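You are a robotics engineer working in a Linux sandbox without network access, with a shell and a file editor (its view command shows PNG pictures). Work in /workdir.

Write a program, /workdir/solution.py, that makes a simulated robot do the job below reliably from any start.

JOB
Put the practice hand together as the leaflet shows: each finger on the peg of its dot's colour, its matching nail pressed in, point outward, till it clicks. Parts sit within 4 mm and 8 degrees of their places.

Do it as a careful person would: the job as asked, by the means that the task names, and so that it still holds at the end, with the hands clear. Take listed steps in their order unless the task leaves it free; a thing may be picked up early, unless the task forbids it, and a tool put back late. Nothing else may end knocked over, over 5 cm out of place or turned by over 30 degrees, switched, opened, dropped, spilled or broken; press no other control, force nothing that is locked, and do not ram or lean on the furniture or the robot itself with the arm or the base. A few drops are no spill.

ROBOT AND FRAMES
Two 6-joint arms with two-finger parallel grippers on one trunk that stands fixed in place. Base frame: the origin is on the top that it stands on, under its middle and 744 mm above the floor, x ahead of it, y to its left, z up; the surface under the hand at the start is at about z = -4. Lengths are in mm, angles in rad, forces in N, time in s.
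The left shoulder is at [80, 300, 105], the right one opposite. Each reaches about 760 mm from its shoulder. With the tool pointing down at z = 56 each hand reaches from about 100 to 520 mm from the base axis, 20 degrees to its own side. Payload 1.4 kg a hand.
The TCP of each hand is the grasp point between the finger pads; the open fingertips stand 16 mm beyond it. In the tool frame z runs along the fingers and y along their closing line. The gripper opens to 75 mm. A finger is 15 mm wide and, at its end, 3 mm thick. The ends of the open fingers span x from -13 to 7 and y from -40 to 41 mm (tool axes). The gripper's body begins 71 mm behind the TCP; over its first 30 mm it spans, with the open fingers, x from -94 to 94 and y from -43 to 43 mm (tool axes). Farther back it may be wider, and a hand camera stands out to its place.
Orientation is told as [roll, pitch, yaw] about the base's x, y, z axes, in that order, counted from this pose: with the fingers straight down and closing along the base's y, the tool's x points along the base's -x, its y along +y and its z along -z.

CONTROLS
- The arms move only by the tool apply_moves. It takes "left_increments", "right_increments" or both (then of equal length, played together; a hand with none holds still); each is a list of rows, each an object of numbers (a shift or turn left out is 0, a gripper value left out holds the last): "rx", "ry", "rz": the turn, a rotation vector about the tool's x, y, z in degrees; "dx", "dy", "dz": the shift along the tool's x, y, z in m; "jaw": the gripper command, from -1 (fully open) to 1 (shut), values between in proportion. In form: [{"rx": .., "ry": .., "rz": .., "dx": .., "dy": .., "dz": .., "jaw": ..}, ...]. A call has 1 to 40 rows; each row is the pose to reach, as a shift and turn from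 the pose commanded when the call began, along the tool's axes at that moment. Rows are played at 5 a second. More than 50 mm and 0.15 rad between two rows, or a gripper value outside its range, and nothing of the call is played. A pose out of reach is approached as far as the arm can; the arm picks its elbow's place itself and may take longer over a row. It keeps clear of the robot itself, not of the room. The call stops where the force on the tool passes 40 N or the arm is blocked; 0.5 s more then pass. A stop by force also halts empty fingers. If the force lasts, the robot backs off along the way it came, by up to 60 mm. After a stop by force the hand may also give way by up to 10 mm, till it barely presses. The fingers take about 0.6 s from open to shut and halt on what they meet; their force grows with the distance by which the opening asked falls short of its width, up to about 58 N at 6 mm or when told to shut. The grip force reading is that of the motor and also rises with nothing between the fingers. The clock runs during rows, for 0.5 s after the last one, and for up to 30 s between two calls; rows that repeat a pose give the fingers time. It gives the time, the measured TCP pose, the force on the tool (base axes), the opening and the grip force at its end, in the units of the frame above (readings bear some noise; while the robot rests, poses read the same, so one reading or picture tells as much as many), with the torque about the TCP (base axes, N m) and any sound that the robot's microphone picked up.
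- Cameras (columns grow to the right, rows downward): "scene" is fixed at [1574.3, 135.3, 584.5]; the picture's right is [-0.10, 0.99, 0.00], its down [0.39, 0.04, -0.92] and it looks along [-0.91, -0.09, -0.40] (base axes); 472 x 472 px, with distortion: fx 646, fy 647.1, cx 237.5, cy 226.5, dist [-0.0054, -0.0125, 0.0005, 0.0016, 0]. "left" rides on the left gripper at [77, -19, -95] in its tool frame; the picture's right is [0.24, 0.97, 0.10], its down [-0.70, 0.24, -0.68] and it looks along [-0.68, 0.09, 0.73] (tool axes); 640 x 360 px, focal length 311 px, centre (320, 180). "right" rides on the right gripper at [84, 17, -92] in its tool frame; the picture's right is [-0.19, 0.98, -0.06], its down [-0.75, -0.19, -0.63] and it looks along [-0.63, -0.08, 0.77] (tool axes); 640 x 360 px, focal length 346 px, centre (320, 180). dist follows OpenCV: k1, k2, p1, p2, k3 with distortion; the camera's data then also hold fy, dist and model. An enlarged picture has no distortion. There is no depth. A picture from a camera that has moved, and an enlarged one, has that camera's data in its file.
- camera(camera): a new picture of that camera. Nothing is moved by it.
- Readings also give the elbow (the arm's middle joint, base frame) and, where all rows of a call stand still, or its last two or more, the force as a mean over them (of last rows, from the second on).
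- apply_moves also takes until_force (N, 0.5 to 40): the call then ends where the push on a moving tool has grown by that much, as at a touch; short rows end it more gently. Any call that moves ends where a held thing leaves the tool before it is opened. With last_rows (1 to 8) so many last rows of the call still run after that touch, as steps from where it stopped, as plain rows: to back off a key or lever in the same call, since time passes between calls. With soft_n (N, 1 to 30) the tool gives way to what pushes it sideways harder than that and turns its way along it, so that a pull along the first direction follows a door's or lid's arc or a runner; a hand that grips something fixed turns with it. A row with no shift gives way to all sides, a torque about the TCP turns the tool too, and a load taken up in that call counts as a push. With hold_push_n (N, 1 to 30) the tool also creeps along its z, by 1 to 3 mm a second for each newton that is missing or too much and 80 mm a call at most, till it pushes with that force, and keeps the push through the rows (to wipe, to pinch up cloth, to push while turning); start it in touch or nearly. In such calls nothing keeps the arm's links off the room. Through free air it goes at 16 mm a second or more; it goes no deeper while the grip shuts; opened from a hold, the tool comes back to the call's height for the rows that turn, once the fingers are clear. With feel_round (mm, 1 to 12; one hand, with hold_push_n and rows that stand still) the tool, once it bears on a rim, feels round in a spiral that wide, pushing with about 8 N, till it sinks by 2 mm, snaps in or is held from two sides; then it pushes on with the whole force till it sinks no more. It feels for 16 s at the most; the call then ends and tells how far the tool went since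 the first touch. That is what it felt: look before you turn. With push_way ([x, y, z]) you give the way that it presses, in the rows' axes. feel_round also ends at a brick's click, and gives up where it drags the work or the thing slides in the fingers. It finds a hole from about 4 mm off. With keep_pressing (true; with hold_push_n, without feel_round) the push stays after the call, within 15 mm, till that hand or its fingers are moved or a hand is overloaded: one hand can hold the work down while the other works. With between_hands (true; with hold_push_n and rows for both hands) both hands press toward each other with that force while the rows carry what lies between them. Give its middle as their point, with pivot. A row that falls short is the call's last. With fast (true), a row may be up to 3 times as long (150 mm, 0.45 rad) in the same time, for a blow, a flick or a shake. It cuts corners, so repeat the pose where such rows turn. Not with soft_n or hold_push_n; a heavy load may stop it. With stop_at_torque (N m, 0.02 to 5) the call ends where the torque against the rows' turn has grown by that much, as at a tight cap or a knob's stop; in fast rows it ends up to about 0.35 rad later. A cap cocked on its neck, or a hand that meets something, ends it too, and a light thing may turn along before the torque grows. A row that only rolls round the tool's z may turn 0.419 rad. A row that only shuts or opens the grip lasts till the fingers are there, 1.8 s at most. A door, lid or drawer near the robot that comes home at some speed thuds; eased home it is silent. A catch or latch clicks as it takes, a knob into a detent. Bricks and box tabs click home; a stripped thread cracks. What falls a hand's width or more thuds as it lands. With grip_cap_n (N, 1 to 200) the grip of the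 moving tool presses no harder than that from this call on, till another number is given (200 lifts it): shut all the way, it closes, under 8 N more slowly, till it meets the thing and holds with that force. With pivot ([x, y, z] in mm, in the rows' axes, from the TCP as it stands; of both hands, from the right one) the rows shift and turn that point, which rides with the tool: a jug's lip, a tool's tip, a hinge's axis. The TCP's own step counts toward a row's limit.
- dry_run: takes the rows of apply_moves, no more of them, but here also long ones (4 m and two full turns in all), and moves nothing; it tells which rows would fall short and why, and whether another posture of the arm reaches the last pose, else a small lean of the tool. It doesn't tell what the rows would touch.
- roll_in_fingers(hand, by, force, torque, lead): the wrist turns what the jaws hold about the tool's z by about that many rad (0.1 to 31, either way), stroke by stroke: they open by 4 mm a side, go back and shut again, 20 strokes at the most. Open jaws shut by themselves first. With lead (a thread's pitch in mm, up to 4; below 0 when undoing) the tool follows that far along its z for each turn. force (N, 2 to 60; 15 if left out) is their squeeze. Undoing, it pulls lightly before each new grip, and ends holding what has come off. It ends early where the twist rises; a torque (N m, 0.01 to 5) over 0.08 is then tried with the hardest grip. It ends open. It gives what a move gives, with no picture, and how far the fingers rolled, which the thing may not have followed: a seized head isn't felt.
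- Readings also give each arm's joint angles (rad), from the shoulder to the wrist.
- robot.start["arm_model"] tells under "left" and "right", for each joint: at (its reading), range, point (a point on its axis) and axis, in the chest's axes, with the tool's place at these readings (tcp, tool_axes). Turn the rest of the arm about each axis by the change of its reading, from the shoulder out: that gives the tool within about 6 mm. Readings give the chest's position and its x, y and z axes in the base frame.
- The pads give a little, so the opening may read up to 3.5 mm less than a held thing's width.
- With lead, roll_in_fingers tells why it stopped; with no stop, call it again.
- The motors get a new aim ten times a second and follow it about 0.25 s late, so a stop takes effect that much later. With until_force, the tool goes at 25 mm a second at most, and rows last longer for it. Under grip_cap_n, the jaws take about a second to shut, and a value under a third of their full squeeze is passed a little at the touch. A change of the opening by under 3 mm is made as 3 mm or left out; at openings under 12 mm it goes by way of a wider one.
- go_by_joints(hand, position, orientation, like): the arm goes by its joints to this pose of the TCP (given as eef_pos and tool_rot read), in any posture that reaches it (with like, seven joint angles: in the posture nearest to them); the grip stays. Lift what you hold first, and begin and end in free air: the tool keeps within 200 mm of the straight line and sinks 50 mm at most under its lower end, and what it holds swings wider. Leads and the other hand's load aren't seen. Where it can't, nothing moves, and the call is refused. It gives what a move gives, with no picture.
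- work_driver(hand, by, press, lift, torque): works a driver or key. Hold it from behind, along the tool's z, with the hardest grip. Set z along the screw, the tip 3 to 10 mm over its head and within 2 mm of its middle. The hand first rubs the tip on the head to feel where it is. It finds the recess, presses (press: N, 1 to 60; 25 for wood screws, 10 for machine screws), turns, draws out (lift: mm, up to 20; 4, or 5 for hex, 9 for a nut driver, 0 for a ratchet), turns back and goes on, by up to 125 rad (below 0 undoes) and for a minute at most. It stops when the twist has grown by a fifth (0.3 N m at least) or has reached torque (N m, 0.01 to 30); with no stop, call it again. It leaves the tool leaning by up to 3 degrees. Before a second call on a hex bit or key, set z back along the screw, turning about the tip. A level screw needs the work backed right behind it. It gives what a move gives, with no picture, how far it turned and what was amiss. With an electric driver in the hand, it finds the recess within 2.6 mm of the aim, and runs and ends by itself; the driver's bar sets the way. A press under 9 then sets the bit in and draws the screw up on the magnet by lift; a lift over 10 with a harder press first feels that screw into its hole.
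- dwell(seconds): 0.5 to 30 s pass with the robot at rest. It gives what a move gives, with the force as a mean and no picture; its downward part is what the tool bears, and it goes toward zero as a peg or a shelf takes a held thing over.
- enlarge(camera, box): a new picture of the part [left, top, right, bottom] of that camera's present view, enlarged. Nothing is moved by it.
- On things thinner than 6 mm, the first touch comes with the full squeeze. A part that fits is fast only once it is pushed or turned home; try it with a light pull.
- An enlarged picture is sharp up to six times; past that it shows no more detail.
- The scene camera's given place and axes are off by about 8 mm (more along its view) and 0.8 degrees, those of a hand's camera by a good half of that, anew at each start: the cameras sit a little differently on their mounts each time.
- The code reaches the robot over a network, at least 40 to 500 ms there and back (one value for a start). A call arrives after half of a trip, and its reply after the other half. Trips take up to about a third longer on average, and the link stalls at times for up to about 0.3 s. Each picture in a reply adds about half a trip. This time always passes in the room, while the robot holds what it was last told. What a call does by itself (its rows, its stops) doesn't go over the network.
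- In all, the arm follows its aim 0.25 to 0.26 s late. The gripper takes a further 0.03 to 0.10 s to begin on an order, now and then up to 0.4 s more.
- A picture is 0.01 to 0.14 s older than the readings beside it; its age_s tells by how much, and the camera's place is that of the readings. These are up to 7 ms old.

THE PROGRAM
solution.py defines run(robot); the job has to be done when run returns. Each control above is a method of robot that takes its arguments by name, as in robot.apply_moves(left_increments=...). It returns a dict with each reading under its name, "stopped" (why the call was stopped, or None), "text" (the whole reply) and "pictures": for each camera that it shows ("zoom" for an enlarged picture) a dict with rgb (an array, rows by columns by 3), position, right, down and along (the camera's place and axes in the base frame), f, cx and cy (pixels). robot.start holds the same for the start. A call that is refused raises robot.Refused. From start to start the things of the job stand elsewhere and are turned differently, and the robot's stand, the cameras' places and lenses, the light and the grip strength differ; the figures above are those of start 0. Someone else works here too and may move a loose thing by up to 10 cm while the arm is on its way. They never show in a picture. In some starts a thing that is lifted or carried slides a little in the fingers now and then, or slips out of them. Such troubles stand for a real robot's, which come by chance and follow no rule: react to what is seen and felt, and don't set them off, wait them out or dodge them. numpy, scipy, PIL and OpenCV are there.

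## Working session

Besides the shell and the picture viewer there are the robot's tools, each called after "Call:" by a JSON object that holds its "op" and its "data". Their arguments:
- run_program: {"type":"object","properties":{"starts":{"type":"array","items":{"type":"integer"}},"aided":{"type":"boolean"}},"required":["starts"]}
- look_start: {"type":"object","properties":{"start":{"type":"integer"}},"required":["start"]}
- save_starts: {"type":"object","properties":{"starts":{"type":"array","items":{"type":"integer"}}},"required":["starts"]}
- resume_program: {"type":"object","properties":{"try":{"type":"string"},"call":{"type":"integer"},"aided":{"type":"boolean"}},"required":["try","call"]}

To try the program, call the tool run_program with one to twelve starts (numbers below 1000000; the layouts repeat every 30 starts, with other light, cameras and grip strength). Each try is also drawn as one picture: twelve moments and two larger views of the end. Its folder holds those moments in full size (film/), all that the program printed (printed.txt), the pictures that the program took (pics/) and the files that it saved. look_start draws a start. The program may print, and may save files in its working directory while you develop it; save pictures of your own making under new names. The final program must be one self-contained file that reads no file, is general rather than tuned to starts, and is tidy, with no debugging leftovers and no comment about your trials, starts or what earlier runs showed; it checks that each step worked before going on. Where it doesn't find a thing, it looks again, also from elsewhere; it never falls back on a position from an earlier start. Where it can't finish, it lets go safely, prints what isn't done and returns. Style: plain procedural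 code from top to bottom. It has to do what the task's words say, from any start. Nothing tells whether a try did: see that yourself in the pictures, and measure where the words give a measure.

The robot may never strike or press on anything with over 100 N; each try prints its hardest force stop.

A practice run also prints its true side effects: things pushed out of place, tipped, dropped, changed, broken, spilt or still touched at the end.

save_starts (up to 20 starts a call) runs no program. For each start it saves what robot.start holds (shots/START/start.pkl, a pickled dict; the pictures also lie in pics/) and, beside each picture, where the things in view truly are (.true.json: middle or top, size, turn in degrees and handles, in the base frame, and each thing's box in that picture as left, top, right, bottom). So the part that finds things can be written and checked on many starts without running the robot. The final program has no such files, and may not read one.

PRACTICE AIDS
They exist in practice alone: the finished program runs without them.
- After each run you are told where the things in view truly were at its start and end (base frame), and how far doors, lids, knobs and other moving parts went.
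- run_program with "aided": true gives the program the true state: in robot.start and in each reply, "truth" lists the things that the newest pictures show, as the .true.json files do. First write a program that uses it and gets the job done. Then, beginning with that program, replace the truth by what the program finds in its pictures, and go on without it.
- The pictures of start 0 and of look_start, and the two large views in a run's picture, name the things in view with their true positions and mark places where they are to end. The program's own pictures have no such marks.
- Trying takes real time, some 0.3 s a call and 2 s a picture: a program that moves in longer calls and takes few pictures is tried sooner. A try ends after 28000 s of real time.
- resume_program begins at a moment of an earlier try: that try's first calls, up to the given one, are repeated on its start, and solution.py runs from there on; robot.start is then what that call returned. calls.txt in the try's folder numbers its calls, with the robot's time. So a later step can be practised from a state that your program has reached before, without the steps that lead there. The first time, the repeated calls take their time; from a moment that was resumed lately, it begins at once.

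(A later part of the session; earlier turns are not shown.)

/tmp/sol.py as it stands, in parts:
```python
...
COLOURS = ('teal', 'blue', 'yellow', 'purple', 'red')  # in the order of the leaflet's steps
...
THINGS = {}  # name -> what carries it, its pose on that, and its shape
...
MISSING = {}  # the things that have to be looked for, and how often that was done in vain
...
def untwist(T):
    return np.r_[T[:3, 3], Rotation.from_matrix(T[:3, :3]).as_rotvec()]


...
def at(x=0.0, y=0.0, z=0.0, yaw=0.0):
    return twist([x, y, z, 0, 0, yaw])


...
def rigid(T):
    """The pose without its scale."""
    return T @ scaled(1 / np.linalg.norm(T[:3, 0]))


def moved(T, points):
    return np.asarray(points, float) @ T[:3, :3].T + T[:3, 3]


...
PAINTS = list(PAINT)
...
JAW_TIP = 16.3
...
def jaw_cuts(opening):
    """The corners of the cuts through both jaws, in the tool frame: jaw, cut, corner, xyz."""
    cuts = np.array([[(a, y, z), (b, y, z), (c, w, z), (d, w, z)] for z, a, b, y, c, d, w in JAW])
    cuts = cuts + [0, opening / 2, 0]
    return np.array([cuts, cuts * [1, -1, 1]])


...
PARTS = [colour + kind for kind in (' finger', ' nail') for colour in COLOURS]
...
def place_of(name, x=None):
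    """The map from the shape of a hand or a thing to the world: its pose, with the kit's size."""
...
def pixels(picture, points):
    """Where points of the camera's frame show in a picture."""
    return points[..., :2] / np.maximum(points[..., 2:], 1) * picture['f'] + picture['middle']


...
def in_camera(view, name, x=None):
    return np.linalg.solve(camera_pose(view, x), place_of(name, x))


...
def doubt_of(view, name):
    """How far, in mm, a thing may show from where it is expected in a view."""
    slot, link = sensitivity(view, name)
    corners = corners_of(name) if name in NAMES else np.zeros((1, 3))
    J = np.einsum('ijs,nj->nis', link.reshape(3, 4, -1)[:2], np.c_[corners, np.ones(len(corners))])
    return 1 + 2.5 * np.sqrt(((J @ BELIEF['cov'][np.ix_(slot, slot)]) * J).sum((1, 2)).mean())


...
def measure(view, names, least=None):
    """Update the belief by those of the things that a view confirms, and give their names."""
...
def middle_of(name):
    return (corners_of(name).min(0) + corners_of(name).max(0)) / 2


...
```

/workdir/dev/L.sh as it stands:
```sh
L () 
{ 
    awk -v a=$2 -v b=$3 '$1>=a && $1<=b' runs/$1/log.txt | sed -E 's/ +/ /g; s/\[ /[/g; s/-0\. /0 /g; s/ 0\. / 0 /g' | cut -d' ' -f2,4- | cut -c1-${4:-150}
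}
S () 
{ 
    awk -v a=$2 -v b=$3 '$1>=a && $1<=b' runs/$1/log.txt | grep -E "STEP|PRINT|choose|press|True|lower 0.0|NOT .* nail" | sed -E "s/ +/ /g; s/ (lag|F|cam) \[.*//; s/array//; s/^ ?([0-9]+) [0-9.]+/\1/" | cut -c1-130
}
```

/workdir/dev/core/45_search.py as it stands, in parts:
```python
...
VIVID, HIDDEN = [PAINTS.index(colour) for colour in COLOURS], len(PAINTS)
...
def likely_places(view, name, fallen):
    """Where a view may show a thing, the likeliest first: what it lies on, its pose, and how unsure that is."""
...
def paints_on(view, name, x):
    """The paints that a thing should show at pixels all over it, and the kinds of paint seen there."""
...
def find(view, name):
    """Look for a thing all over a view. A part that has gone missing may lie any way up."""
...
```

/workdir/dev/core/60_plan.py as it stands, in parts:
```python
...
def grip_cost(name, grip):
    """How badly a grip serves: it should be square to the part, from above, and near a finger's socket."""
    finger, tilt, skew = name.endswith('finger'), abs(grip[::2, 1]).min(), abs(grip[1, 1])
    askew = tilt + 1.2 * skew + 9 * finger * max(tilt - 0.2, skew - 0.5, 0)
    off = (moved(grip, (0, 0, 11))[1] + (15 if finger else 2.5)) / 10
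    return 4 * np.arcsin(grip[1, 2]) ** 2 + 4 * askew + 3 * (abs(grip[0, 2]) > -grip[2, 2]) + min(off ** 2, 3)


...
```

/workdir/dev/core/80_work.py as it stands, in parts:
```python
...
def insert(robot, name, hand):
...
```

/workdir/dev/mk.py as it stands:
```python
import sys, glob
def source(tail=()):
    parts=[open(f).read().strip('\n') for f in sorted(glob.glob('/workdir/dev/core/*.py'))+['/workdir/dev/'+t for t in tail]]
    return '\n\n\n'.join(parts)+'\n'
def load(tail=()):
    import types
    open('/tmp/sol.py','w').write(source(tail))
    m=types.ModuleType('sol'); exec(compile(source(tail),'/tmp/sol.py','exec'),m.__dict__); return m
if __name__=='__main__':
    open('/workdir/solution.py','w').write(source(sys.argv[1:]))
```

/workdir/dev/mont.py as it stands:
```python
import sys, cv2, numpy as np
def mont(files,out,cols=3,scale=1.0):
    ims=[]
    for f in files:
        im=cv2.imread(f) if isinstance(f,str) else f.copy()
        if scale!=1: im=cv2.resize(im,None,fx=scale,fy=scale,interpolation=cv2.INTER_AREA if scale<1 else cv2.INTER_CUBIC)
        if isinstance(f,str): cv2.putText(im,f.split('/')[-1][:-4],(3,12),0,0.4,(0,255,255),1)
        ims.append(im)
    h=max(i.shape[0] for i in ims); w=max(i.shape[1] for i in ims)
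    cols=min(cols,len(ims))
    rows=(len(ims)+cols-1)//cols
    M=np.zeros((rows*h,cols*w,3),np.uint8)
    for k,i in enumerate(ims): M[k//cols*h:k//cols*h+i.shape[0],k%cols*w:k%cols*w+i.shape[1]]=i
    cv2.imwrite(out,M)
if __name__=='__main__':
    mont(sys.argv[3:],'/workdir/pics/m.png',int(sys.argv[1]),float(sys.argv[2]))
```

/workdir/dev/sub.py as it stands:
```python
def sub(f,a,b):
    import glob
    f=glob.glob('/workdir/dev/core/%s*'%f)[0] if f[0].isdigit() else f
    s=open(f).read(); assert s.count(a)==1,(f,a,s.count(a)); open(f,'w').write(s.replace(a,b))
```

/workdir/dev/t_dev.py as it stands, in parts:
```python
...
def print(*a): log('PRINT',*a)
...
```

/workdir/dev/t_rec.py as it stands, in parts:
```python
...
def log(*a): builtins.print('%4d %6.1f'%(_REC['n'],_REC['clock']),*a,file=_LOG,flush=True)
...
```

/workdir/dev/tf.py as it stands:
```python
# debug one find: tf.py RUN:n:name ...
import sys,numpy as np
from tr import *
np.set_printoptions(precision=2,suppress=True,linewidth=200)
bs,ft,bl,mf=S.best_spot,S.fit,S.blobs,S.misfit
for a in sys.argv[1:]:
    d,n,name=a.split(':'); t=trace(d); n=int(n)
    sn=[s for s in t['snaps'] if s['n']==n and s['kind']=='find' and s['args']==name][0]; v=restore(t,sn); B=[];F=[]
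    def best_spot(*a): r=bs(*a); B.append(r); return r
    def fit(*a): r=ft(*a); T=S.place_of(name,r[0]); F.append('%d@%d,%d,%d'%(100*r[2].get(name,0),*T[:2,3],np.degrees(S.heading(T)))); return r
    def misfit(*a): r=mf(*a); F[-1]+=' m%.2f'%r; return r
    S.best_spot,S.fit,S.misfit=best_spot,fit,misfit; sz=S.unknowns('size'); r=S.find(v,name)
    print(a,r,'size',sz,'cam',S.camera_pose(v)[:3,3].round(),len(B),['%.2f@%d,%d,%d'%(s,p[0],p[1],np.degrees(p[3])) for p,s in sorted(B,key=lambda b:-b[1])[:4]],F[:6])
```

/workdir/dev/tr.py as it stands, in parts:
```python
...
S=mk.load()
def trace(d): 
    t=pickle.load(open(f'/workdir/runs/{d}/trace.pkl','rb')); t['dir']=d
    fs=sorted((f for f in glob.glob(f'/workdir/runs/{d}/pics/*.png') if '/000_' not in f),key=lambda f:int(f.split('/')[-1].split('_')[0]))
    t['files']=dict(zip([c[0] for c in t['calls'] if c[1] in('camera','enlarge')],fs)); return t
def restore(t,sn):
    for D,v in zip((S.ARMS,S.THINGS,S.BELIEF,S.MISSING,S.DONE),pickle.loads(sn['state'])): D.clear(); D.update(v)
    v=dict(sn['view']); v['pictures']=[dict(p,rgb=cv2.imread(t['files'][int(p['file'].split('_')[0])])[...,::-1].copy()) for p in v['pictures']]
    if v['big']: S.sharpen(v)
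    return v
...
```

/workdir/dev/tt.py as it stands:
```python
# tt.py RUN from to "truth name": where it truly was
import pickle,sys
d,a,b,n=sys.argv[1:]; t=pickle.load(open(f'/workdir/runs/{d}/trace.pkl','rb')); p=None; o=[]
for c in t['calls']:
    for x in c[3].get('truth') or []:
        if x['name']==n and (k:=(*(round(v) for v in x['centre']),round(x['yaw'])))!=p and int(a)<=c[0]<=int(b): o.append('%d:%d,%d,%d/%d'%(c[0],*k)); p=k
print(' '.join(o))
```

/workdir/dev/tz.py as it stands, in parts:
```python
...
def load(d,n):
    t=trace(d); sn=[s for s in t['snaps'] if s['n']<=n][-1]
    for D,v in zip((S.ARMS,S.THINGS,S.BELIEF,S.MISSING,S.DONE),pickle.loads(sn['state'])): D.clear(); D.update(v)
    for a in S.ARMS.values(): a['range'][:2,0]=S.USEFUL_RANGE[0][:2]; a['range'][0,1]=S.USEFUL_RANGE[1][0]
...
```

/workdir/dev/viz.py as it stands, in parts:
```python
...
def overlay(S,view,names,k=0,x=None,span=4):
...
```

```bash
cd /workdir; grep -h TRIAL runs/026_*/log.txt | awk '{print $4,$5,$6}' | sort | uniq -c; grep -E "PRINT|CRASH" runs/026_*/log.txt | sed -E 's/runs.026_start//; s/.log.txt//; s/ +/ /g' | cut -c1-130; grep -h "TRIAL.*False" runs/026_*/log.txt | sed -E 's/ +/ /g' | cut -c1-110; grep -h "TRIAL 41 0 True" runs/026_*/log.txt | sed -E 's/ +/ /g; s/.*finger//' | head -14
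```

```text
      2 21 0 False
     21 21 0 True
      3 21 14 False
     29 21 14 True
     14 31 0 False
     34 31 0 True
     22 31 14 False
      9 31 14 True
     18 41 0 False
      3 41 0 True
0: 263 271.1 PRINT the jaws have missed the blue finger
0: 280 293.2 PRINT the left arm stopped: stopped in row 6 (left hand): the held thing left the tool; the commanded pose is now the
0: 298 316.4 PRINT the jaws have missed the purple finger
0: 390 428.3 PRINT the left arm stopped: stopped in row 2 (left hand): the held thing left the tool; the commanded pose is now the
0: 431 472.4 PRINT the jaws have missed the yellow finger
0: 460 506.0 PRINT the jaws have missed the yellow finger
0: 476 526.4 PRINT the jaws have missed the purple finger
0: 505 559.4 PRINT the jaws have missed the yellow finger
0: 620 684.6 PRINT the jaws have missed the red finger
1: 177 204.1 PRINT the jaws have missed the red finger
1: 225 281.0 PRINT the jaws have missed the purple finger
1: 298 379.2 PRINT the jaws have missed the yellow finger
1: 327 420.4 PRINT the jaws have missed the blue finger
1: 346 447.2 PRINT the left arm stopped: stopped in row 10 (left hand): the held thing left the tool; the commanded pose is now th
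1: 432 564.0 PRINT the jaws have missed the red finger
1: 534 696.1 PRINT the jaws have missed the blue finger
1: 590 769.7 PRINT the jaws have missed the teal finger
1: 617 804.9 PRINT the jaws have missed the red finger
14: 129 133.0 PRINT the jaws have missed the purple finger
14: 174 185.6 PRINT the jaws have missed the teal finger
14: 191 210.0 PRINT the jaws have missed the blue finger
14: 332 375.7 PRINT the jaws have missed the yellow finger
14: 445 505.1 PRINT the jaws have missed the red finger
14: 504 576.7 PRINT the jaws have missed the yellow finger
14: 606 693.5 PRINT the jaws have missed the blue finger
2: 133 170.6 PRINT the jaws have missed the purple finger
2: 139 183.2 PRINT the blue finger is not where it was
2: 168 223.7 PRINT something is in the way of the left hand
2: 179 237.1 PRINT something is in the way of the left hand
2: 207 279.2 PRINT the jaws have missed the yellow finger
2: 236 321.2 PRINT the jaws have missed the teal finger
2: 291 394.4 PRINT the jaws have missed the blue finger
2: 296 402.4 PRINT the red finger is not where it was
2: 353 486.8 PRINT the jaws have missed the blue finger
2: 437 598.9 PRINT the jaws have missed the teal finger
2: 537 728.9 PRINT the jaws have missed the purple finger
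3: 295 317.7 PRINT the jaws have missed the red finger
3: 310 335.9 PRINT the jaws have missed the blue finger
3: 383 412.5 PRINT the jaws have missed the yellow finger
4: 117 101.6 PRINT the left arm stopped: stopped in row 1 (left hand): the force on the tool passed its limit at 40 N (the reading
4: 135 125.3 PRINT the jaws have missed the purple finger
4: 151 146.5 PRINT the jaws have missed the teal finger
4: 267 276.4 PRINT the jaws have missed the blue finger
4: 288 304.5 PRINT the jaws have missed the yellow finger
4: 317 342.8 PRINT the jaws have missed the yellow finger
4: 332 357.3 PRINT the jaws have missed the purple finger
4: 347 373.9 PRINT the jaws have missed the teal finger
4: 376 414.9 PRINT the jaws have missed the yellow finger
4: 422 468.9 PRINT the jaws have missed the teal finger
4: 469 528.9 PRINT the jaws have missed the blue finger
4: 528 604.5 PRINT the jaws have missed the purple finger
4: 584 662.8 PRINT the jaws have missed the blue finger
4: 612 699.1 PRINT the jaws have missed the teal finger
5: 135 163.5 PRINT the left arm stopped: stopped in row 2 (left hand): the held thing left the tool; the commanded pose is now the
5: 195 250.8 PRINT something is in the way of the right hand
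5: 206 264.4 PRINT something is in the way of the right hand
5: 223 287.2 PRINT the yellow finger is not where it was
5: 295 380.8 PRINT the jaws have missed the blue finger
5: 524 691.0 PRINT the jaws have missed the teal finger
5: 552 735.4 PRINT the jaws have missed the red finger
5: 580 769.0 PRINT the left arm stopped: stopped in row 2 (left hand): the held thing left the tool; the commanded pose is now the
5: 620 825.8 PRINT the right arm stopped: out of reach
8: 117 116.7 PRINT the jaws have missed the red finger
8: 282 327.7 PRINT the jaws have missed the purple finger
8: 312 361.5 PRINT the yellow finger is not where it was
8: 422 477.6 PRINT the jaws have missed the yellow finger
8: 482 560.4 PRINT the jaws have missed the blue finger
8: 526 611.6 PRINT the jaws have missed the yellow finger
 263 271.1 TRIAL 31 14 False up1.0 blue finger [ -1. -20.6 11.3] p-7 r30 k12 t -> 0.0
 280 293.2 TRIAL 31 0 False up1.0 red finger [ 0.8 -12.9 11.2] p-16 r-30 k0 t -> 0.0
 298 316.4 TRIAL 41 0 False up1.0 purple finger [ -2.1 -14.2 12.4] p16 r41 k0 r -> 0.0
 431 472.4 TRIAL 31 14 False up1.0 yellow finger [ 1.2 -14.5 12.5] p23 r-26 k-12 r -> 0.0
 460 506.0 TRIAL 31 0 False up1.0 yellow finger [ 0.7 -21.3 10.7] p16 r-30 k0 r -> 0.0
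 476 526.4 TRIAL 31 14 False up1.0 purple finger [ 1.9 -21.4 12.3] p8 r-33 k12 r -> 0.0
 505 559.4 TRIAL 31 14 False up1.0 yellow finger [ 0.9 -13.5 11.5] p7 r-30 k-12 r -> 0.0
 620 684.6 TRIAL 31 14 False up1.0 red finger [ 1.7 -11.7 13.4] p-23 r-26 k12 r -> 0.0
 177 204.1 TRIAL 21 14 False up1.0 red finger [ 0.2 -21.5 10.3] p20 r-15 k-13 r -> 0.0
 225 281.0 TRIAL 41 0 False up1.0 purple finger [ -1.7 -13.1 12.1] p-8 r41 k0 t -> 0.0
 298 379.2 TRIAL 31 14 False up1.0 yellow finger [ 1.6 -21.1 12.2] p0 r-31 k-12 t -> 0.0
 327 420.4 TRIAL 31 14 False up1.0 blue finger [ -1.3 -20.3 12. ] p-15 r28 k-12 r -> 0.0
 432 564.0 TRIAL 31 14 False up1.0 red finger [ 1.2 -13.1 12.1] p-7 r-30 k12 r -> 0.0
 534 696.1 TRIAL 41 0 False up1.0 blue finger [ -2.1 -12.5 12.5] p-16 r41 k0 t -> 0.0
 590 769.7 TRIAL 31 14 False up1.0 teal finger [ 1.6 -21.1 12.1] p0 r-31 k-12 r -> 0.0
 617 804.9 TRIAL 21 14 False up1.0 red finger [ -0.2 -21.4 10.3] p20 r15 k13 r -> 0.0
 129 133.0 TRIAL 31 14 False up1.0 purple finger [ 1. -15.9 13.2] p23 r-26 k12 t -> 0.0
 174 185.6 TRIAL 41 0 False up1.0 teal finger [ -1.7 -15.3 13.1] p8 r41 k0 r -> 0.0
 191 210.0 TRIAL 31 14 False up1.0 blue finger [ 1.5 -15.3 13.4] p8 r-33 k12 r -> 0.0
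 332 375.7 TRIAL 31 14 False up1.0 yellow finger [ -1.8 -23.9 13.4] p8 r33 k-12 r -> 0.0
 445 505.1 TRIAL 31 0 False up1.0 red finger [ 0. -14.9 11.2] p8 r-30 k0 r -> 0.0
 504 576.7 TRIAL 31 0 False up1.0 yellow finger [ 0.1 -23.4 10.7] p8 r-30 k0 t -> 0.0
 606 693.5 TRIAL 41 0 False up1.0 blue finger [ 1.6 -15.2 13. ] p8 r-41 k0 t -> 0.0
 133 170.6 TRIAL 41 0 False up1.0 purple finger [ 2. -13.1 12.8] p-16 r-41 k0 t -> 0.0
 139 183.2 TRIAL 21 0 False up1.0 blue finger [ -1.1 -13.6 7.7] p8 r-20 k0 r -> 27.0
 207 279.2 TRIAL 31 14 False up1.0 yellow finger [ 1.2 -12.8 12.9] p-23 r-26 k12 r -> 0.0
 236 321.2 TRIAL 31 14 False up1.0 teal finger [ -1.8 -14.4 13.2] p8 r33 k12 t -> 0.0
 291 394.4 TRIAL 41 0 False up1.0 blue finger [ 1.4 -14. 12.1] p0 r-41 k0 t -> 0.0
 296 402.4 TRIAL 21 14 False up1.0 red finger [ 0. -14. 10.4] p-20 r15 k13 t -> 39.0
 353 486.8 TRIAL 31 14 False up1.0 blue finger [ 3.3 -24.4 14.3] p23 r-37 k-12 t -> 0.0
 437 598.9 TRIAL 31 0 False up1.0 teal finger [ 0.6 -22.3 10.9] p16 r-30 k0 t -> 0.0
 537 728.9 TRIAL 31 14 False up1.0 purple finger [ 1.1 -12.9 12.6] p-23 r-26 k-12 t -> 0.0
 295 317.7 TRIAL 31 0 False up1.0 red finger [ 1.5 -19.7 12.1] p-24 r-30 k0 r -> 0.0
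 310 335.9 TRIAL 31 0 False up1.0 blue finger [ 0.3 -13.5 10.5] p16 r-30 k0 r -> 0.0
 383 412.5 TRIAL 31 0 False up1.0 yellow finger [ -0.5 -13.6 10.8] p16 r30 k0 t -> 0.0
 117 101.6 TRIAL 21 0 False up1.0 red finger [ 0.2 -21.9 9.5] p24 r20 k0 r -> 0.0
 135 125.3 TRIAL 31 0 False up1.0 purple finger [ -0.6 -22.7 11.1] p24 r30 k0 r -> 0.0
 151 146.5 TRIAL 31 14 False up1.0 teal finger [ 1.7 -13.7 13.1] p-8 r-33 k12 t -> 0.0
 267 276.4 TRIAL 41 0 False up1.0 blue finger [ 2.7 -12.3 13.6] p-24 r-41 k0 t -> 0.0
 288 304.5 TRIAL 41 0 False up1.0 yellow finger [ -1.4 -14.1 12.2] p0 r41 k0 t -> 0.0
 317 342.8 TRIAL 31 14 False up1.0 yellow finger [ -1.5 -23.6 13.1] p23 r26 k12 r -> 0.0
 332 357.3 TRIAL 41 0 False up1.0 purple finger [ -2.1 -13.2 13. ] p-16 r41 k0 r -> 0.0
 347 373.9 TRIAL 31 0 False up1.0 teal finger [ -0.3 -22.2 10.5] p8 r30 k0 t -> 0.0
 376 414.9 TRIAL 41 0 False up1.0 yellow finger [ -2.8 -12.2 13.7] p-24 r41 k0 t -> 0.0
 422 468.9 TRIAL 31 14 False up1.0 teal finger [ 2. -21.6 13.1] p-8 r-33 k-12 r -> 0.0
 469 528.9 TRIAL 41 0 False up1.0 blue finger [ 2.2 -15. 13. ] p16 r-41 k0 t -> 0.0
 528 604.5 TRIAL 31 14 False up1.0 purple finger [ -1. -13.1 12.7] p-23 r26 k12 t -> 0.0
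 584 662.8 TRIAL 41 0 False up1.0 blue finger [ 2.2 -13.1 13.1] p-16 r-41 k0 t -> 0.0
 612 699.1 TRIAL 41 0 False up1.0 teal finger [ 2.4 -15.1 13.3] p16 r-41 k0 r -> 0.0
 135 163.5 TRIAL 31 0 False up1.0 teal finger [ -1.1 -22.6 11.7] p24 r30 k0 t -> 0.0
 295 380.8 TRIAL 41 0 False up1.0 blue finger [ -2.3 -14.8 12.9] p16 r41 k0 r -> 0.0
 524 691.0 TRIAL 31 0 False up1.0 teal finger [ -0.1 -21.8 9.7] p0 r-30 k0 t -> 0.0
 552 735.4 TRIAL 31 14 False up1.0 red finger [ -1.8 -20. 13.5] p-23 r26 k12 t -> 0.0
 580 769.0 TRIAL 31 0 False up1.0 teal finger [ 0.4 -14.1 11.1] p16 r-30 k0 t -> 0.0
 117 116.7 TRIAL 31 14 False up1.0 red finger [ 2.4 -24.2 14.3] p8 r-33 k-12 t -> 0.0
 282 327.7 TRIAL 31 0 False up1.0 purple finger [ 0.2 -15.1 11.6] p24 r-30 k0 t -> 0.0
 422 477.6 TRIAL 41 0 False up1.0 yellow finger [ -1.7 -14.6 13.1] p-8 r41 k0 t -> 0.0
 482 560.4 TRIAL 41 0 False up1.0 blue finger [ 1.7 -14.6 13.1] p-8 r-41 k0 r -> 0.0
 526 611.6 TRIAL 41 0 False up1.0 yellow finger [ 2.4 -13.3 14. ] p-24 r-41 k0 r -> 0.0
 [ -1.7 -13.1 12.1] p-8 r41 k0 t -> [ -1.5 -14. 14.7] p-11 r35 k1 t 12.9
 [ 1.1 -13.8 11.7] p0 r-41 k0 t -> [ 0.8 -15.3 14.1] p-2 r-26 k0 t 13.9
 [ -1.2 -14.9 12.6] p0 r41 k0 t -> [ -3.9 -13.9 11. ] p0 r90 k2 t 16.6
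```

```bash
cd /workdir; . dev/L.sh; L 026_start4 108 119 330; python3 dev/tt.py 026_start4 100 125 "practice thumb"; L 026_start5 130 225 140 | grep -E "STEP|PRINT|yellow|yef|lower 0"| head -30;  python3 dev/tt.py 026_start5 100 640 "practice index finger"; L 026_start2 139 180 140 | grep -E "STEP|PRINT|lower|find"
```

```text
110 lower 18.0 +0 [0. -0.3 -0.7] [0 0 0.1] lag [-1. -1. 5. -4. 3. 1.]
112 measure l ref:95 cam [0.1 0.1 -0.2] [0.1 0.3 0 0 0 0.2]
115 lower 0.0 +0 [-0.6 -0.3 -0.1] [0. -0.2 0.3] lag [5. 5. 3. -4. 2. 4.]
116 press 2 -0.9 [0.2 0.4 -0.9] [0.1 -0.2 -0.2] F [1.3, -1.1, 3.3] 30.1 rel 
117 TEXT ['stopped in row 1 (left hand): the force on the tool passed its limit at 40 N (the readings are from after the stop); the commanded pose is now the measured one'] stopped in row 1 (left hand): the force on the tool passed its limit at 40 N (the readings are from after the stop); the commanded pose is now the measured o
117 PRINT the left arm stopped: stopped in row 1 (left hand): the force on the tool passed its limit at 40 N (the readings are from after the stop); the commanded pose is now the measured one
117 TRIAL 21 0 False up1.0 red finger [0.2 -21.9 9.5] p24 r20 k0 r -> 0.0
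119 STEP pick purple finger right [-0.6 -22.7 11.1] p24 r30 k0 r None
100:120,206,1/124 117:109,204,1/138
133 lower 0.0 +0 [-0.7 0.2 0.1] [-0.1 0.1 -0.2] lag [2. 5. 5. -11. 0 -1.]
135 PRINT the left arm stopped: stopped in row 2 (left hand): the held thing left the tool; the commanded pose is now the measured one
137 STEP pick blue finger right [-0.3 -21.4 9.1] p24 r-20 k0 t None
150 lower 0.0 +0 [-0.3 0.6 -0.2] [-0.1 -0.3 -0.1] lag [0. -1. 16. -12. -8. -12.]
155 STEP set_down blue finger right [-0.5 -21.7 8.4] p23 r-11 k-1 t [193. 25. 0 0 0 -112.]
167 STEP pick yellow finger right [-0.6 -14.5 8.8] p-24 r-20 k0 t None
171 measure r yef:97 cam [0. 0.1 0.4] [0.4 -0.3 0.1 -0.3 -0.1 -0.1]
176 measure r yef:96 cam [-0.1 -0.1 0.1] [0 1. 0 0 -0.1 -0.1]
179 lower 0.0 +0 [-1.1 0.4 -0.9] [-0.3 0.2 0 ] lag [-4. -1. 10. -1. -6. -1.]
184 measure r yef:82 cam [0. 0 -0.] [-0.7 -0.4 0.4 -0.9 6.6 -2.5]
184 choose yellow finger True [-0.9 -15. 10.1] p-24 r-12 k-2 t
184 TRIAL 21 0 True up1.0 yellow finger [-0.6 -14.5 8.8] p-24 r-20 k0 t -> [-0.9 -15. 10.1] p-24 r-12 k-2 t 17.4
184 STEP set_down yellow finger right [-0.9 -15. 10.1] p-24 r-12 k-2 t [376. -300. 0 0. 0 -17.]
188 measure r yef:83 cam [0 0 0.] [-0.3 0 0 0 0.7 0.3]
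195 PRINT something is in the way of the right hand
196 STEP set_down yellow finger right [-0.9 -14.9 10.2] p-24 r-11 k-1 t [406. -294. 0 0. 0 24.]
199 measure r yef:74 cam [0 0 -0.] [-0.2 0.1 0 0.1 0.6 0.1]
206 PRINT something is in the way of the right hand
207 STEP set_down yellow finger right [-0.8 -15. 10.2] p-24 r-11 k-1 t [398. -300. 0 0 0 -120.]
211 measure r yef:77 cam [0 0 -0.] [-0.1 0 0 0. 0.5 0.1]
223 measure r yef:44 NOT yellow finger cam [0 0 -0.] [0. 0 0 0. 0 0.]
223 PRINT the yellow finger is not where it was
223 STEP pick red finger right [-0.6 -14.3 8.8] p-16 r-20 k0 t None
100:328,141,1/-97 107:331,138,2/-81 108:328,139,34/-81 111:331,129,40/-121 114:331,127,17/-121 115:330,128,6/-122 116:331,127,3/-122 117:330,127,1/-122 181:332,128,3/-123 182:331,128,32/-123 184:331,128,33/-123 185:384,-318,66/-14 186:380,-319,37/-14 189:379,-323,23/-14 190:379,-326,23/-14 191:379,-326,23/-13 193:379,-327,23/-13 194:378,-327,23/-14 196:382,-326,52/-14 197:427,-314,37/26 200:430,-315,23/26 201:430,-319,23/26 202:431,-320,22/26 203:431,-321,22/26 204:431,-322,22/26 205:432,-322,22/26 206:432,-323,22/26 207:434,-321,51/26 208:382,-280,40/-117 212:383,-277,18/-117 213:382,-277,7/-118 214:382,-278,7/-118 215:381,-278,7/-118 220:379,-275,3/-126 221:382,-272,-1/140
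139 PRINT the blue finger is not where it was
140 STEP pick red finger left [-0.5 -13.8 9.2] p5 r-19 k13 t None
148 lower 18.0 +0 [0 0.1 0.4] [0.3 0 0 ] lag [-4. 3. 11. -16. 3. -0.]
153 lower 0.0 +0 [0.3 0 -0.6] [0 -0.1 0 ] lag [-6. 3. 8. -12. 6. 6.]
158 STEP set_down red finger left [-0.4 -13.7 9.2] p0 r-7 k0 t [393. 200. 0 0 0 -160.]
168 lower 2.0 +4 [0.3 1. 16.4] [-1.4 -0.2 0.2] lag [15. 65. 38. -58. -40. 2.]
168 PRINT something is in the way of the left hand
169 STEP set_down red finger left [-0.4 -13.7 9.2] p0 r-7 k0 t [404. 242. 0 0 0 -166.]
179 lower 2.0 +4 [-0.8 0.5 13.9] [-0.6 -0.5 -0.2] lag [8. 60. 38. -59. -18. -4.]
179 PRINT something is in the way of the left hand
180 STEP set_down red finger left [-0.4 -13.7 9.2] p0 r-7 k0 t [403. 223. 0 0. 0 155.]
```

```bash
cd /workdir; cat > /tmp/fh.py <<'E'
import glob,re,pickle,sys,numpy as np
names={'holder':'nail holder','board':'practice hand board','leaflet':'leaflet'}
for f in sorted(sum((glob.glob(f'/workdir/runs/{b}_*/log.txt') for b in sys.argv[1:]),[])):
    t=pickle.load(open(f.replace('log.txt','trace.pkl'),'rb')); out=[]
    for k,tn in names.items():
        H=[(n,x) for n,_,_,r in t['calls'] for x in r.get('truth') or [] if x['name']==tn]
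        for l in open(f):
            m=re.match(r' *(\d+) .*find . %s (True|False) (\S*)(.*)'%k,l)
            if not m or not H: continue
            n=int(m[1])
            if m[2]=='False': out.append('%s%d-'%(k[0],n)); continue
            p=np.array([float(v) for v in re.findall(r'-?\d+\.',m[4])]); x=min(H,key=lambda h:abs(h[0]-n))[1]; e=np.linalg.norm(p[:2]-x['centre'][:2])
            out.append('%s%d%s'%(k[0],n,'+' if e<30 else ' WRONG(%s@%d,%d)'%(m[3],*p[:2])))
    print(f.split('/')[3],' '.join(out[:14]))
E
python3 /tmp/fh.py 023 024 025 026
```

```text
023_start100 h20- h32+ h45+ b20+ b45+ b92+ l32+
023_start102 h69- h135- l20- l32- l44 WRONG(lel:68@700,-331) l69- l81- l95- l109- l122-
023_start103 h42+ b42+ b53+ b124+ l19- l53- l65- l99+
023_start106 h20+ b44+ l20+ l31+ l44+
023_start108 h42+ h53+ h90+ b19+ b66+ b101+ l19+ l53- l66+
023_start113 h20+ h44+ b20+ b32+ l32- l56+ l81+
023_start115 h42+ h53+ h76+ b19+ b89+ l19- l30- l42- l53- l65- l76+
023_start116 h20+ h33+ b20+ b33+ b46+ b59+ l33+ l59-
023_start90 h31+ h44+ b20+ b31+ b56+ l20+ l31+
023_start97 h20+ h55+ h323+ b32+ b44+ l20- l32- l44- l55+ l91-
024_start117 h19+ h30+ h42+ h468+ b42+ l42- l91+
024_start118 h42+ b19+ b55+ l42+
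024_start120 h19+ b77+ b113+ l43- l54+
024_start123 h19+ h42+ b19+ b54+ l42+
024_start130 h31+ h44+ h56+ h381+ h625+ h743+ b56+ b600+ l19+ l31+ l44+ l68+
024_start132 h53+ b53+ b66+ b91+ l42- l53+
024_start136 h43+ b43+ b54+ l31+ l43+
024_start139 h42+ h53+ b19+ b30+ b42- b77+ l19+ l30+ l53- l77+
024_start143 h19+ h55+ b19+ b90+ l19+ l31+ l43+
024_start150 h19+ h42+ b19+ b30+ b79+ l42+ l53+
025_start151 h19- h42+ h53 WRONG(hoh:67@270,-200) h66+ b19+ b30+ b53+ b66+ l30- l42- l53+
025_start153 h19+ b93+ l67+
025_start154 h30- h42+ h53+ b19+ b53+ l19- l30- l53+
025_start155 h19- h42+ b42+ l42+ l54-
025_start158 h43+ h68+ b19+ b43+ b55+ l31+ l43+ l68+
025_start160 h19- h30- h55+ h103+ b43+ b55+ b138+ l19+ l43+
025_start162 h53- h147 WRONG(hoh:100@569,-461) b42+ b53+ b544+ b952+ l42+ l66+
025_start164 h30- h42+ h53- b19+ b30+ b53+ l19+ l53+
025_start173 h42+ h77+ h100+ b19+ b30+ b136+ l19+ l54+
025_start180 h19+ h42+ b19+ b30+ b54+ b67+ l42+ l54-
026_start0 h19+ h54+ b19+ b67+ l31- l43+
026_start1 h42+ h54+ b19+ b101+ l42+ l54- l78+
026_start14 h42+ h54+ b19+ b30+ b79+ l19+ l30+ l54+
026_start2 h31+ b19+ b31+ b43+ l19+ l31+
026_start3 h19+ h42+ b42+ b54+ b68+ l42+
026_start4 h43+ b19+ b54+ b91+ l19 WRONG(lel:33@615,-12) l31+
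026_start5 h19 WRONG(hoh:58@620,-16) b43+ b56+ l43+
026_start8 h42+ h54+ b19+ b67+ l19- l30- l42- l54+
```

```bash
cd /workdir/dev; python3 tf.py 026_start5:19:holder 025_start151:53:holder 025_start151:19:holder 025_start155:19:holder 025_start160:19:holder 025_start164:53:holder 025_start162:53:holder 2>&1 | cut -c1-220; grep -E "holder|hoh|STEP|nail" ../runs/025_start155/log.txt | awk '$1<60 || ($1>335 && $1<470)' | sed -E 's/ +/ /g; s/array//; s/ cam .*//' | cut -c1-100 | head -50; python3 tr.py 026_start5 1 19 43; cp ../pics/m.png ../pics/m1.png; python3 tr.py 025_start155 1 42 352 363 385; python3 -c "
import cv2,numpy as np
a,b=cv2.imread('/workdir/pics/m1.png'),cv2.imread('/workdir/pics/m.png'); cv2.imwrite('/workdir/pics/m.png',np.vstack([a,b]))"
```

```text
026_start5:19:holder False size [0. 0.] cam [273. 121. 470.] 3 ['0.68@1002,527,123', '0.65@620,-5,257', '0.38@852,654,121'] []
025_start151:53:holder True size [-0.05  0.  ] cam [351. -62. 444.] 1 ['0.94@298,-218,234'] ['99@293,-220,-130 m0.00']
025_start151:19:holder False size [-0.04  0.  ] cam [290. 127. 461.] 1 ['0.69@664,613,260'] []
025_start155:19:holder False size [0. 0.] cam [272.  78. 447.] 2 ['0.73@671,520,342', '0.63@639,-17,59'] ['16@677,545,-14 minf']
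025_start160:19:holder False size [0. 0.] cam [276.  98. 463.] 2 ['0.82@780,543,256', '0.23@707,328,237'] []
025_start164:53:holder False size [0.06 0.03] cam [176. -18. 481.] 1 ['0.85@271,-213,289'] ['50@273,-226,-82 m0.00']
025_start162:53:holder False size [-0.    0.05] cam [221. -50. 431.] 2 ['0.84@239,-472,85', '0.68@626,-550,235'] ['48@235,-474,84 m0.00']
 19 14.9 find l holder False hoh:5 
 42 32.0 find r holder True hoh:66 (None, ([ 384., -320., -0., 0., 0., -123.]))
 54 39.2 measure r hoh:62
 340 341.6 STEP look_for teal nail 0
 352 349.5 measure r hoh:62
 352 349.5 find r teal nail False ten:43 
 352 349.5 find r blue nail True bln:29 ('holder', ([ 388., -353., 13., -0., 0., -122.]))
 352 349.5 find r yellow nail True yen:100 ('holder', ([ 443., -332., 13., -0., 0., -122.]))
 352 349.5 find r purple nail True pun:100 ('holder', ([ 327., -315., 13., 0., -0., -122.]))
 352 349.5 find r red nail True ren:27 ('holder', ([ 382., -295., 13., -0., -0., -122.]))
 352 349.5 STEP look_for teal nail 1
 363 356.2 measure r hoh:53
 363 356.2 find r teal nail False ten:60 
 363 356.2 STEP look_for teal nail 2
 374 362.2 measure r hoh:61
 374 362.2 find r teal nail False ten:36 
 374 362.2 STEP look_for teal nail 3
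 385 368.7 measure r hoh:5 NOT holder
 385 368.7 measure r bln:9 NOT blue nail
 385 368.7 find r blue nail True bln:95 ('holder', ([ 388., -355., 13., 0., 0., -122.]))
 385 368.7 measure r yen:3 NOT yellow nail
 385 368.7 find r yellow nail False yen:51 
 385 368.7 measure r ren:7 NOT red nail
 385 368.7 find r red nail False ren:23 
 385 368.7 find r teal nail False ten:0 
 385 368.7 STEP look_for teal nail 4
 396 377.6 STEP look_for teal nail 5
 407 385.0 measure r hoh:0 NOT holder
 407 385.0 measure r bln:5 NOT blue nail
 407 385.0 measure r yen:19 NOT yellow nail
 407 385.0 find r yellow nail False yen:46 
 407 385.0 measure r ren:9 NOT red nail
 407 385.0 find r red nail True ren:63 ('holder', ([ 382., -296., 13., 0., 0., -123.]))
 407 385.0 find r teal nail False ten:0 
 407 385.0 STEP look_for teal nail 6
 419 397.8 measure r hoh:0 NOT holder
 419 397.8 STEP look_for teal nail 7
 431 410.6 STEP look_for teal nail 8
 443 424.2 measure r hoh:1 NOT holder
 443 424.2 STEP look_for teal nail 9
 454 431.6 measure r hoh:53
 454 431.6 find r teal nail True ten:87 ('holder', ([ 321., -262., 7., 5., 2., -121.]))
 454 431.6 STEP pick teal nail right [ 0. -2.5 6. ] p0 r0 k0 t holder
```

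View /workdir/pics/m.png

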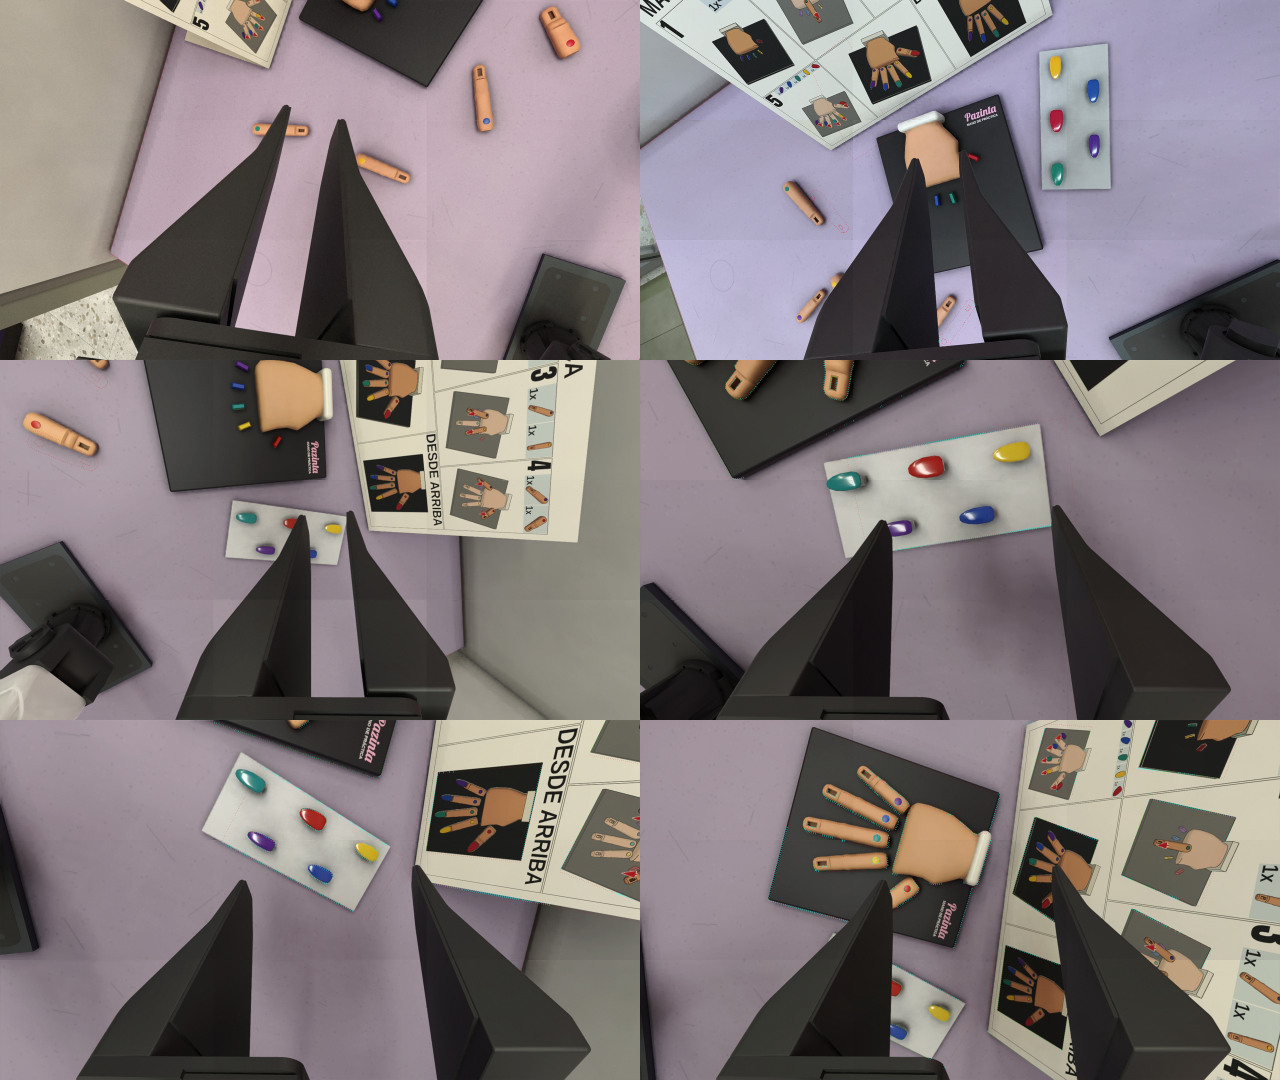

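```bash
cd /workdir/dev; python3 tf.py "025_start155:352:teal nail" "025_start155:363:teal nail" "025_start155:374:teal nail" "025_start155:352:red nail" 2>&1 | cut -c1-260; python3 tt.py 025_start155 1 460 "teal false nail" 2>/dev/null || (cd ..; python3 dev/tt.py 025_start155 1 460 "teal false nail"); cat > /tmp/v1.py <<'E'
import sys; sys.path.insert(0,'/workdir/dev')
from tr import *
t=trace('025_start155'); ims=[]; name='teal nail'
for n in (352,363,374):
    sn=[s for s in t['snaps'] if s['n']==n and s['kind']=='find' and s['args']==name][0]; v=restore(t,sn)
    e=S.enough; S.enough=lambda n:0.1; S.find(v,name); S.enough=e
    p=v['pictures'][0]; c=S.pixels(p,S.moved(S.in_camera(v,name),S.middle_of(name))).astype(int); print(S.untwist(S.rigid(S.place_of(name))),S.THINGS[name]['parent'])
    im=viz.overlay(S,v,['holder',name]); ims.append(cv2.resize(im[c[1]-70:c[1]+70,c[0]-100:c[0]+100],None,fx=2.5,fy=2.5))
mont(ims,'/workdir/pics/m.png',3,1)
E
python3 /tmp/v1.py
```

```text
025_start155:352:teal nail False size [-0.01 -0.04] cam [ 394. -331.  275.] 1 ['0.89@319,-252,243'] ['21@318,-253,-128 m0.51', '43@306,-246,68 m0.59']
025_start155:363:teal nail False size [-0.01 -0.04] cam [ 311. -297.  339.] 1 ['0.95@322,-256,236'] ['60@323,-255,-119 m0.47', '46@309,-245,49 m0.71']
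025_start155:374:teal nail False size [-0.01 -0.04] cam [ 387. -296.  231.] 1 ['0.92@314,-254,228'] ['60@315,-252,-120 m0.49', '40@305,-245,47 m0.60']
025_start155:352:red nail True size [-0.01 -0.04] cam [ 394. -331.  275.] 1 ['0.89@382,-294,237'] ['100@382,-294,-122 m0.60', '31@372,-286,48 m0.74']
33:321,-250,8/-121
[ 306.89 -246.84    0.99    0.23    0.15    1.18] None
[ 323.77 -255.92    0.99    0.16   -0.27   -2.07] None
[ 315.25 -252.69    0.99    0.16   -0.27   -2.08] None
```

View /workdir/pics/m.png

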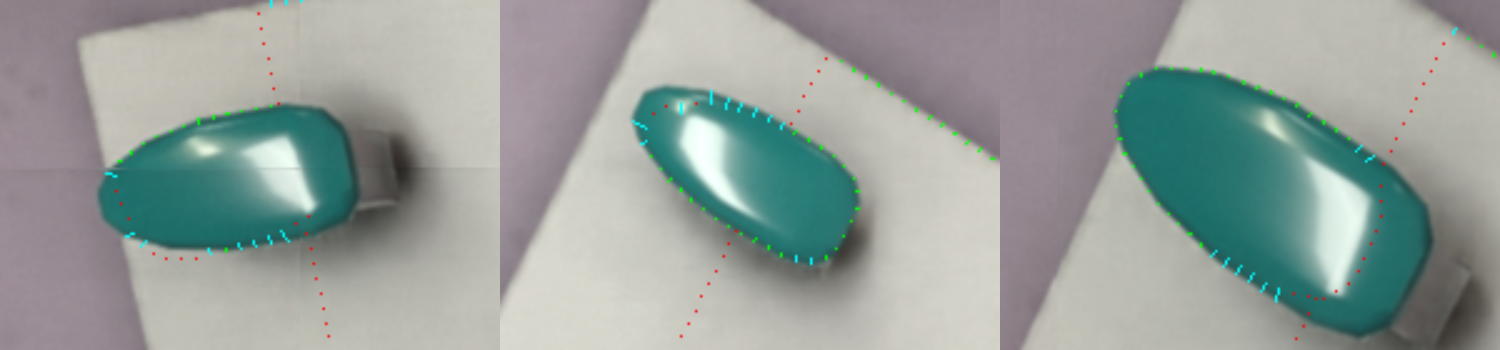

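```bash
cd /workdir/dev; python3 - <<'E'
from sub import sub
sub('45', '''    The holder has to show a nail, and a finger its own dot or, rolled over, its whole body.
    """
    paint, seen = paints_on(view, name, x)
    if name not in PARTS:
        return np.inf if name == 'holder' and np.isin(seen, VIVID).sum() < 20 else 0
''', '''    The holder has to show most of its nails, and a finger its own dot or, rolled over, its whole body.
    """
    paint, seen = paints_on(view, name, x)
    if name not in PARTS:
        shows = [(seen == PAINTS.index(colour)).sum() > 15 for colour in COLOURS
                 if THINGS.get(colour + ' nail', dict(parent='holder'))['parent'] == name == 'holder']
        return np.inf if sum(shows) < len(shows) / 2 else 0
''')
sub('45', '''    places = []
    for parent, T, spread in likely_places(view, name, False):
''', '''    places = [(None, place_of(name), None)] * (name == 'holder')
    for parent, T, spread in likely_places(view, name, False):
''')
sub('70', '''        if (name not in MISSING and doubt_of(view, name) < 12 and measure(view, [name])
''', '''        least = 0.85 if name == 'holder' else None  # its long sides also fit where it is shifted along them
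        if (name not in MISSING and doubt_of(view, name) < 12 and measure(view, [name], least)
''')
sub('60', "np.arange(-2, 3) * 0.26, np.arange(-4, 5) * 0.18, 1.5", "np.arange(-2, 3) * 0.26, np.arange(-2, 3) * 0.18, 1.5")
sub('60', '''        if fall > 0.4 and bite + depth * sink > (-7 if sort == 'finger' else -0.6 if up[2] > 0.9 else -2):
            yield grip_cost(name, tool), tool @ at(z=depth)
''', '''        least = (5 * abs(tool[1, 1]) - 3) if sort == 'finger' else -0.6 if up[2] > 0.9 else -2
        if fall > 0.4 and bite + depth * sink > least and moved(tool, (0, 0, JAW_TIP + depth))[1] < 8.5:
            yield grip_cost(name, tool), tool @ at(z=depth)
''')
E
cat > /tmp/g1.py <<'E'
import glob,pickle,sys,numpy as np
sys.path.insert(0,'/workdir/dev'); import mk
S=mk.load(); R=[]
for f in sorted(glob.glob('/workdir/runs/02[1-6]_*/trace.pkl')):
    t=pickle.load(open(f,'rb')); L=open(f.replace('trace.pkl','log.txt')).read().split('\n'); P=[s for s in t['snaps'] if s['kind']=='plan']; I=[i for i,l in enumerate(L) if 'STEP' in l]+[len(L)]
    for s,i,j in zip(P,I,I[1:]):
        if s['args'][0]!='pick' or 'nail' in s['args'][1]: continue
        _,n,h,g=s['args']; side,skew,pitch=(int(round(np.degrees(np.arcsin(abs(v))))) for v in (g[2,1],g[1,1],g[1,2])); pr=[l for l in L[i:j] if 'PRINT' in l]
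        low=S.moved(g,S.jaw_cuts(15)[:,0])[...,2].min(1).max()
        o='ok' if not pr else 'MISS' if 'missed' in pr[0] else 'slip' if 'left the tool' in pr[0] else None
        if o and (15<side<25 or pitch>40): R.append((side,skew,pitch>38,round(low,1),o,round(S.moved(g,(0,0,16.3))[1]),f.split('/')[3][:3]))
import itertools
for k,v in itertools.groupby(sorted(R),lambda r:r[:3]): print(k,' '.join('%.1f%s%s'%(r[3],'' if r[4]=='ok' else r[4],'y%d'%r[5] if r[5]>0 else '') for r in v))
E
python3 /tmp/g1.py; python3 tf.py 025_start162:147:holder
```

```text
(0, 0, True) 3.0
(10, 15, True) 6.6 6.8y7 6.8y7
(21, 0, False) 9.6 9.7 9.8 9.8 9.8 9.8 9.8 9.9 10.1 10.1 10.1 10.1 10.2 10.3 10.4 10.4 10.5 10.6 10.6 10.7 10.7 11.6
(21, 14, False) 11.0 11.1 11.1 11.2 11.3 11.3 11.4 11.4 11.4 11.4 11.5 11.5 11.5 11.5 11.5 11.6 11.6 11.7 11.8MISS 11.8MISS 11.8 11.8 11.8 11.8 11.8 11.9 11.9 11.9 12.0 12.0 12.6
(21, 14, True) 5.9MISSy12 6.0MISSy12 11.9MISSy11 13.3MISSy9 13.4MISS 13.4MISSy9 13.4MISSy14 13.5
(21, 28, False) 13.2MISS
025_start162:147:holder True size [-0.01  0.05] cam [ 387. -297.  441.] 2 ['0.94@237,-473,265', '0.78@550,-455,244'] ['72@236,-472,-95 m0.00', '100@569,-460,-117 minf']
```

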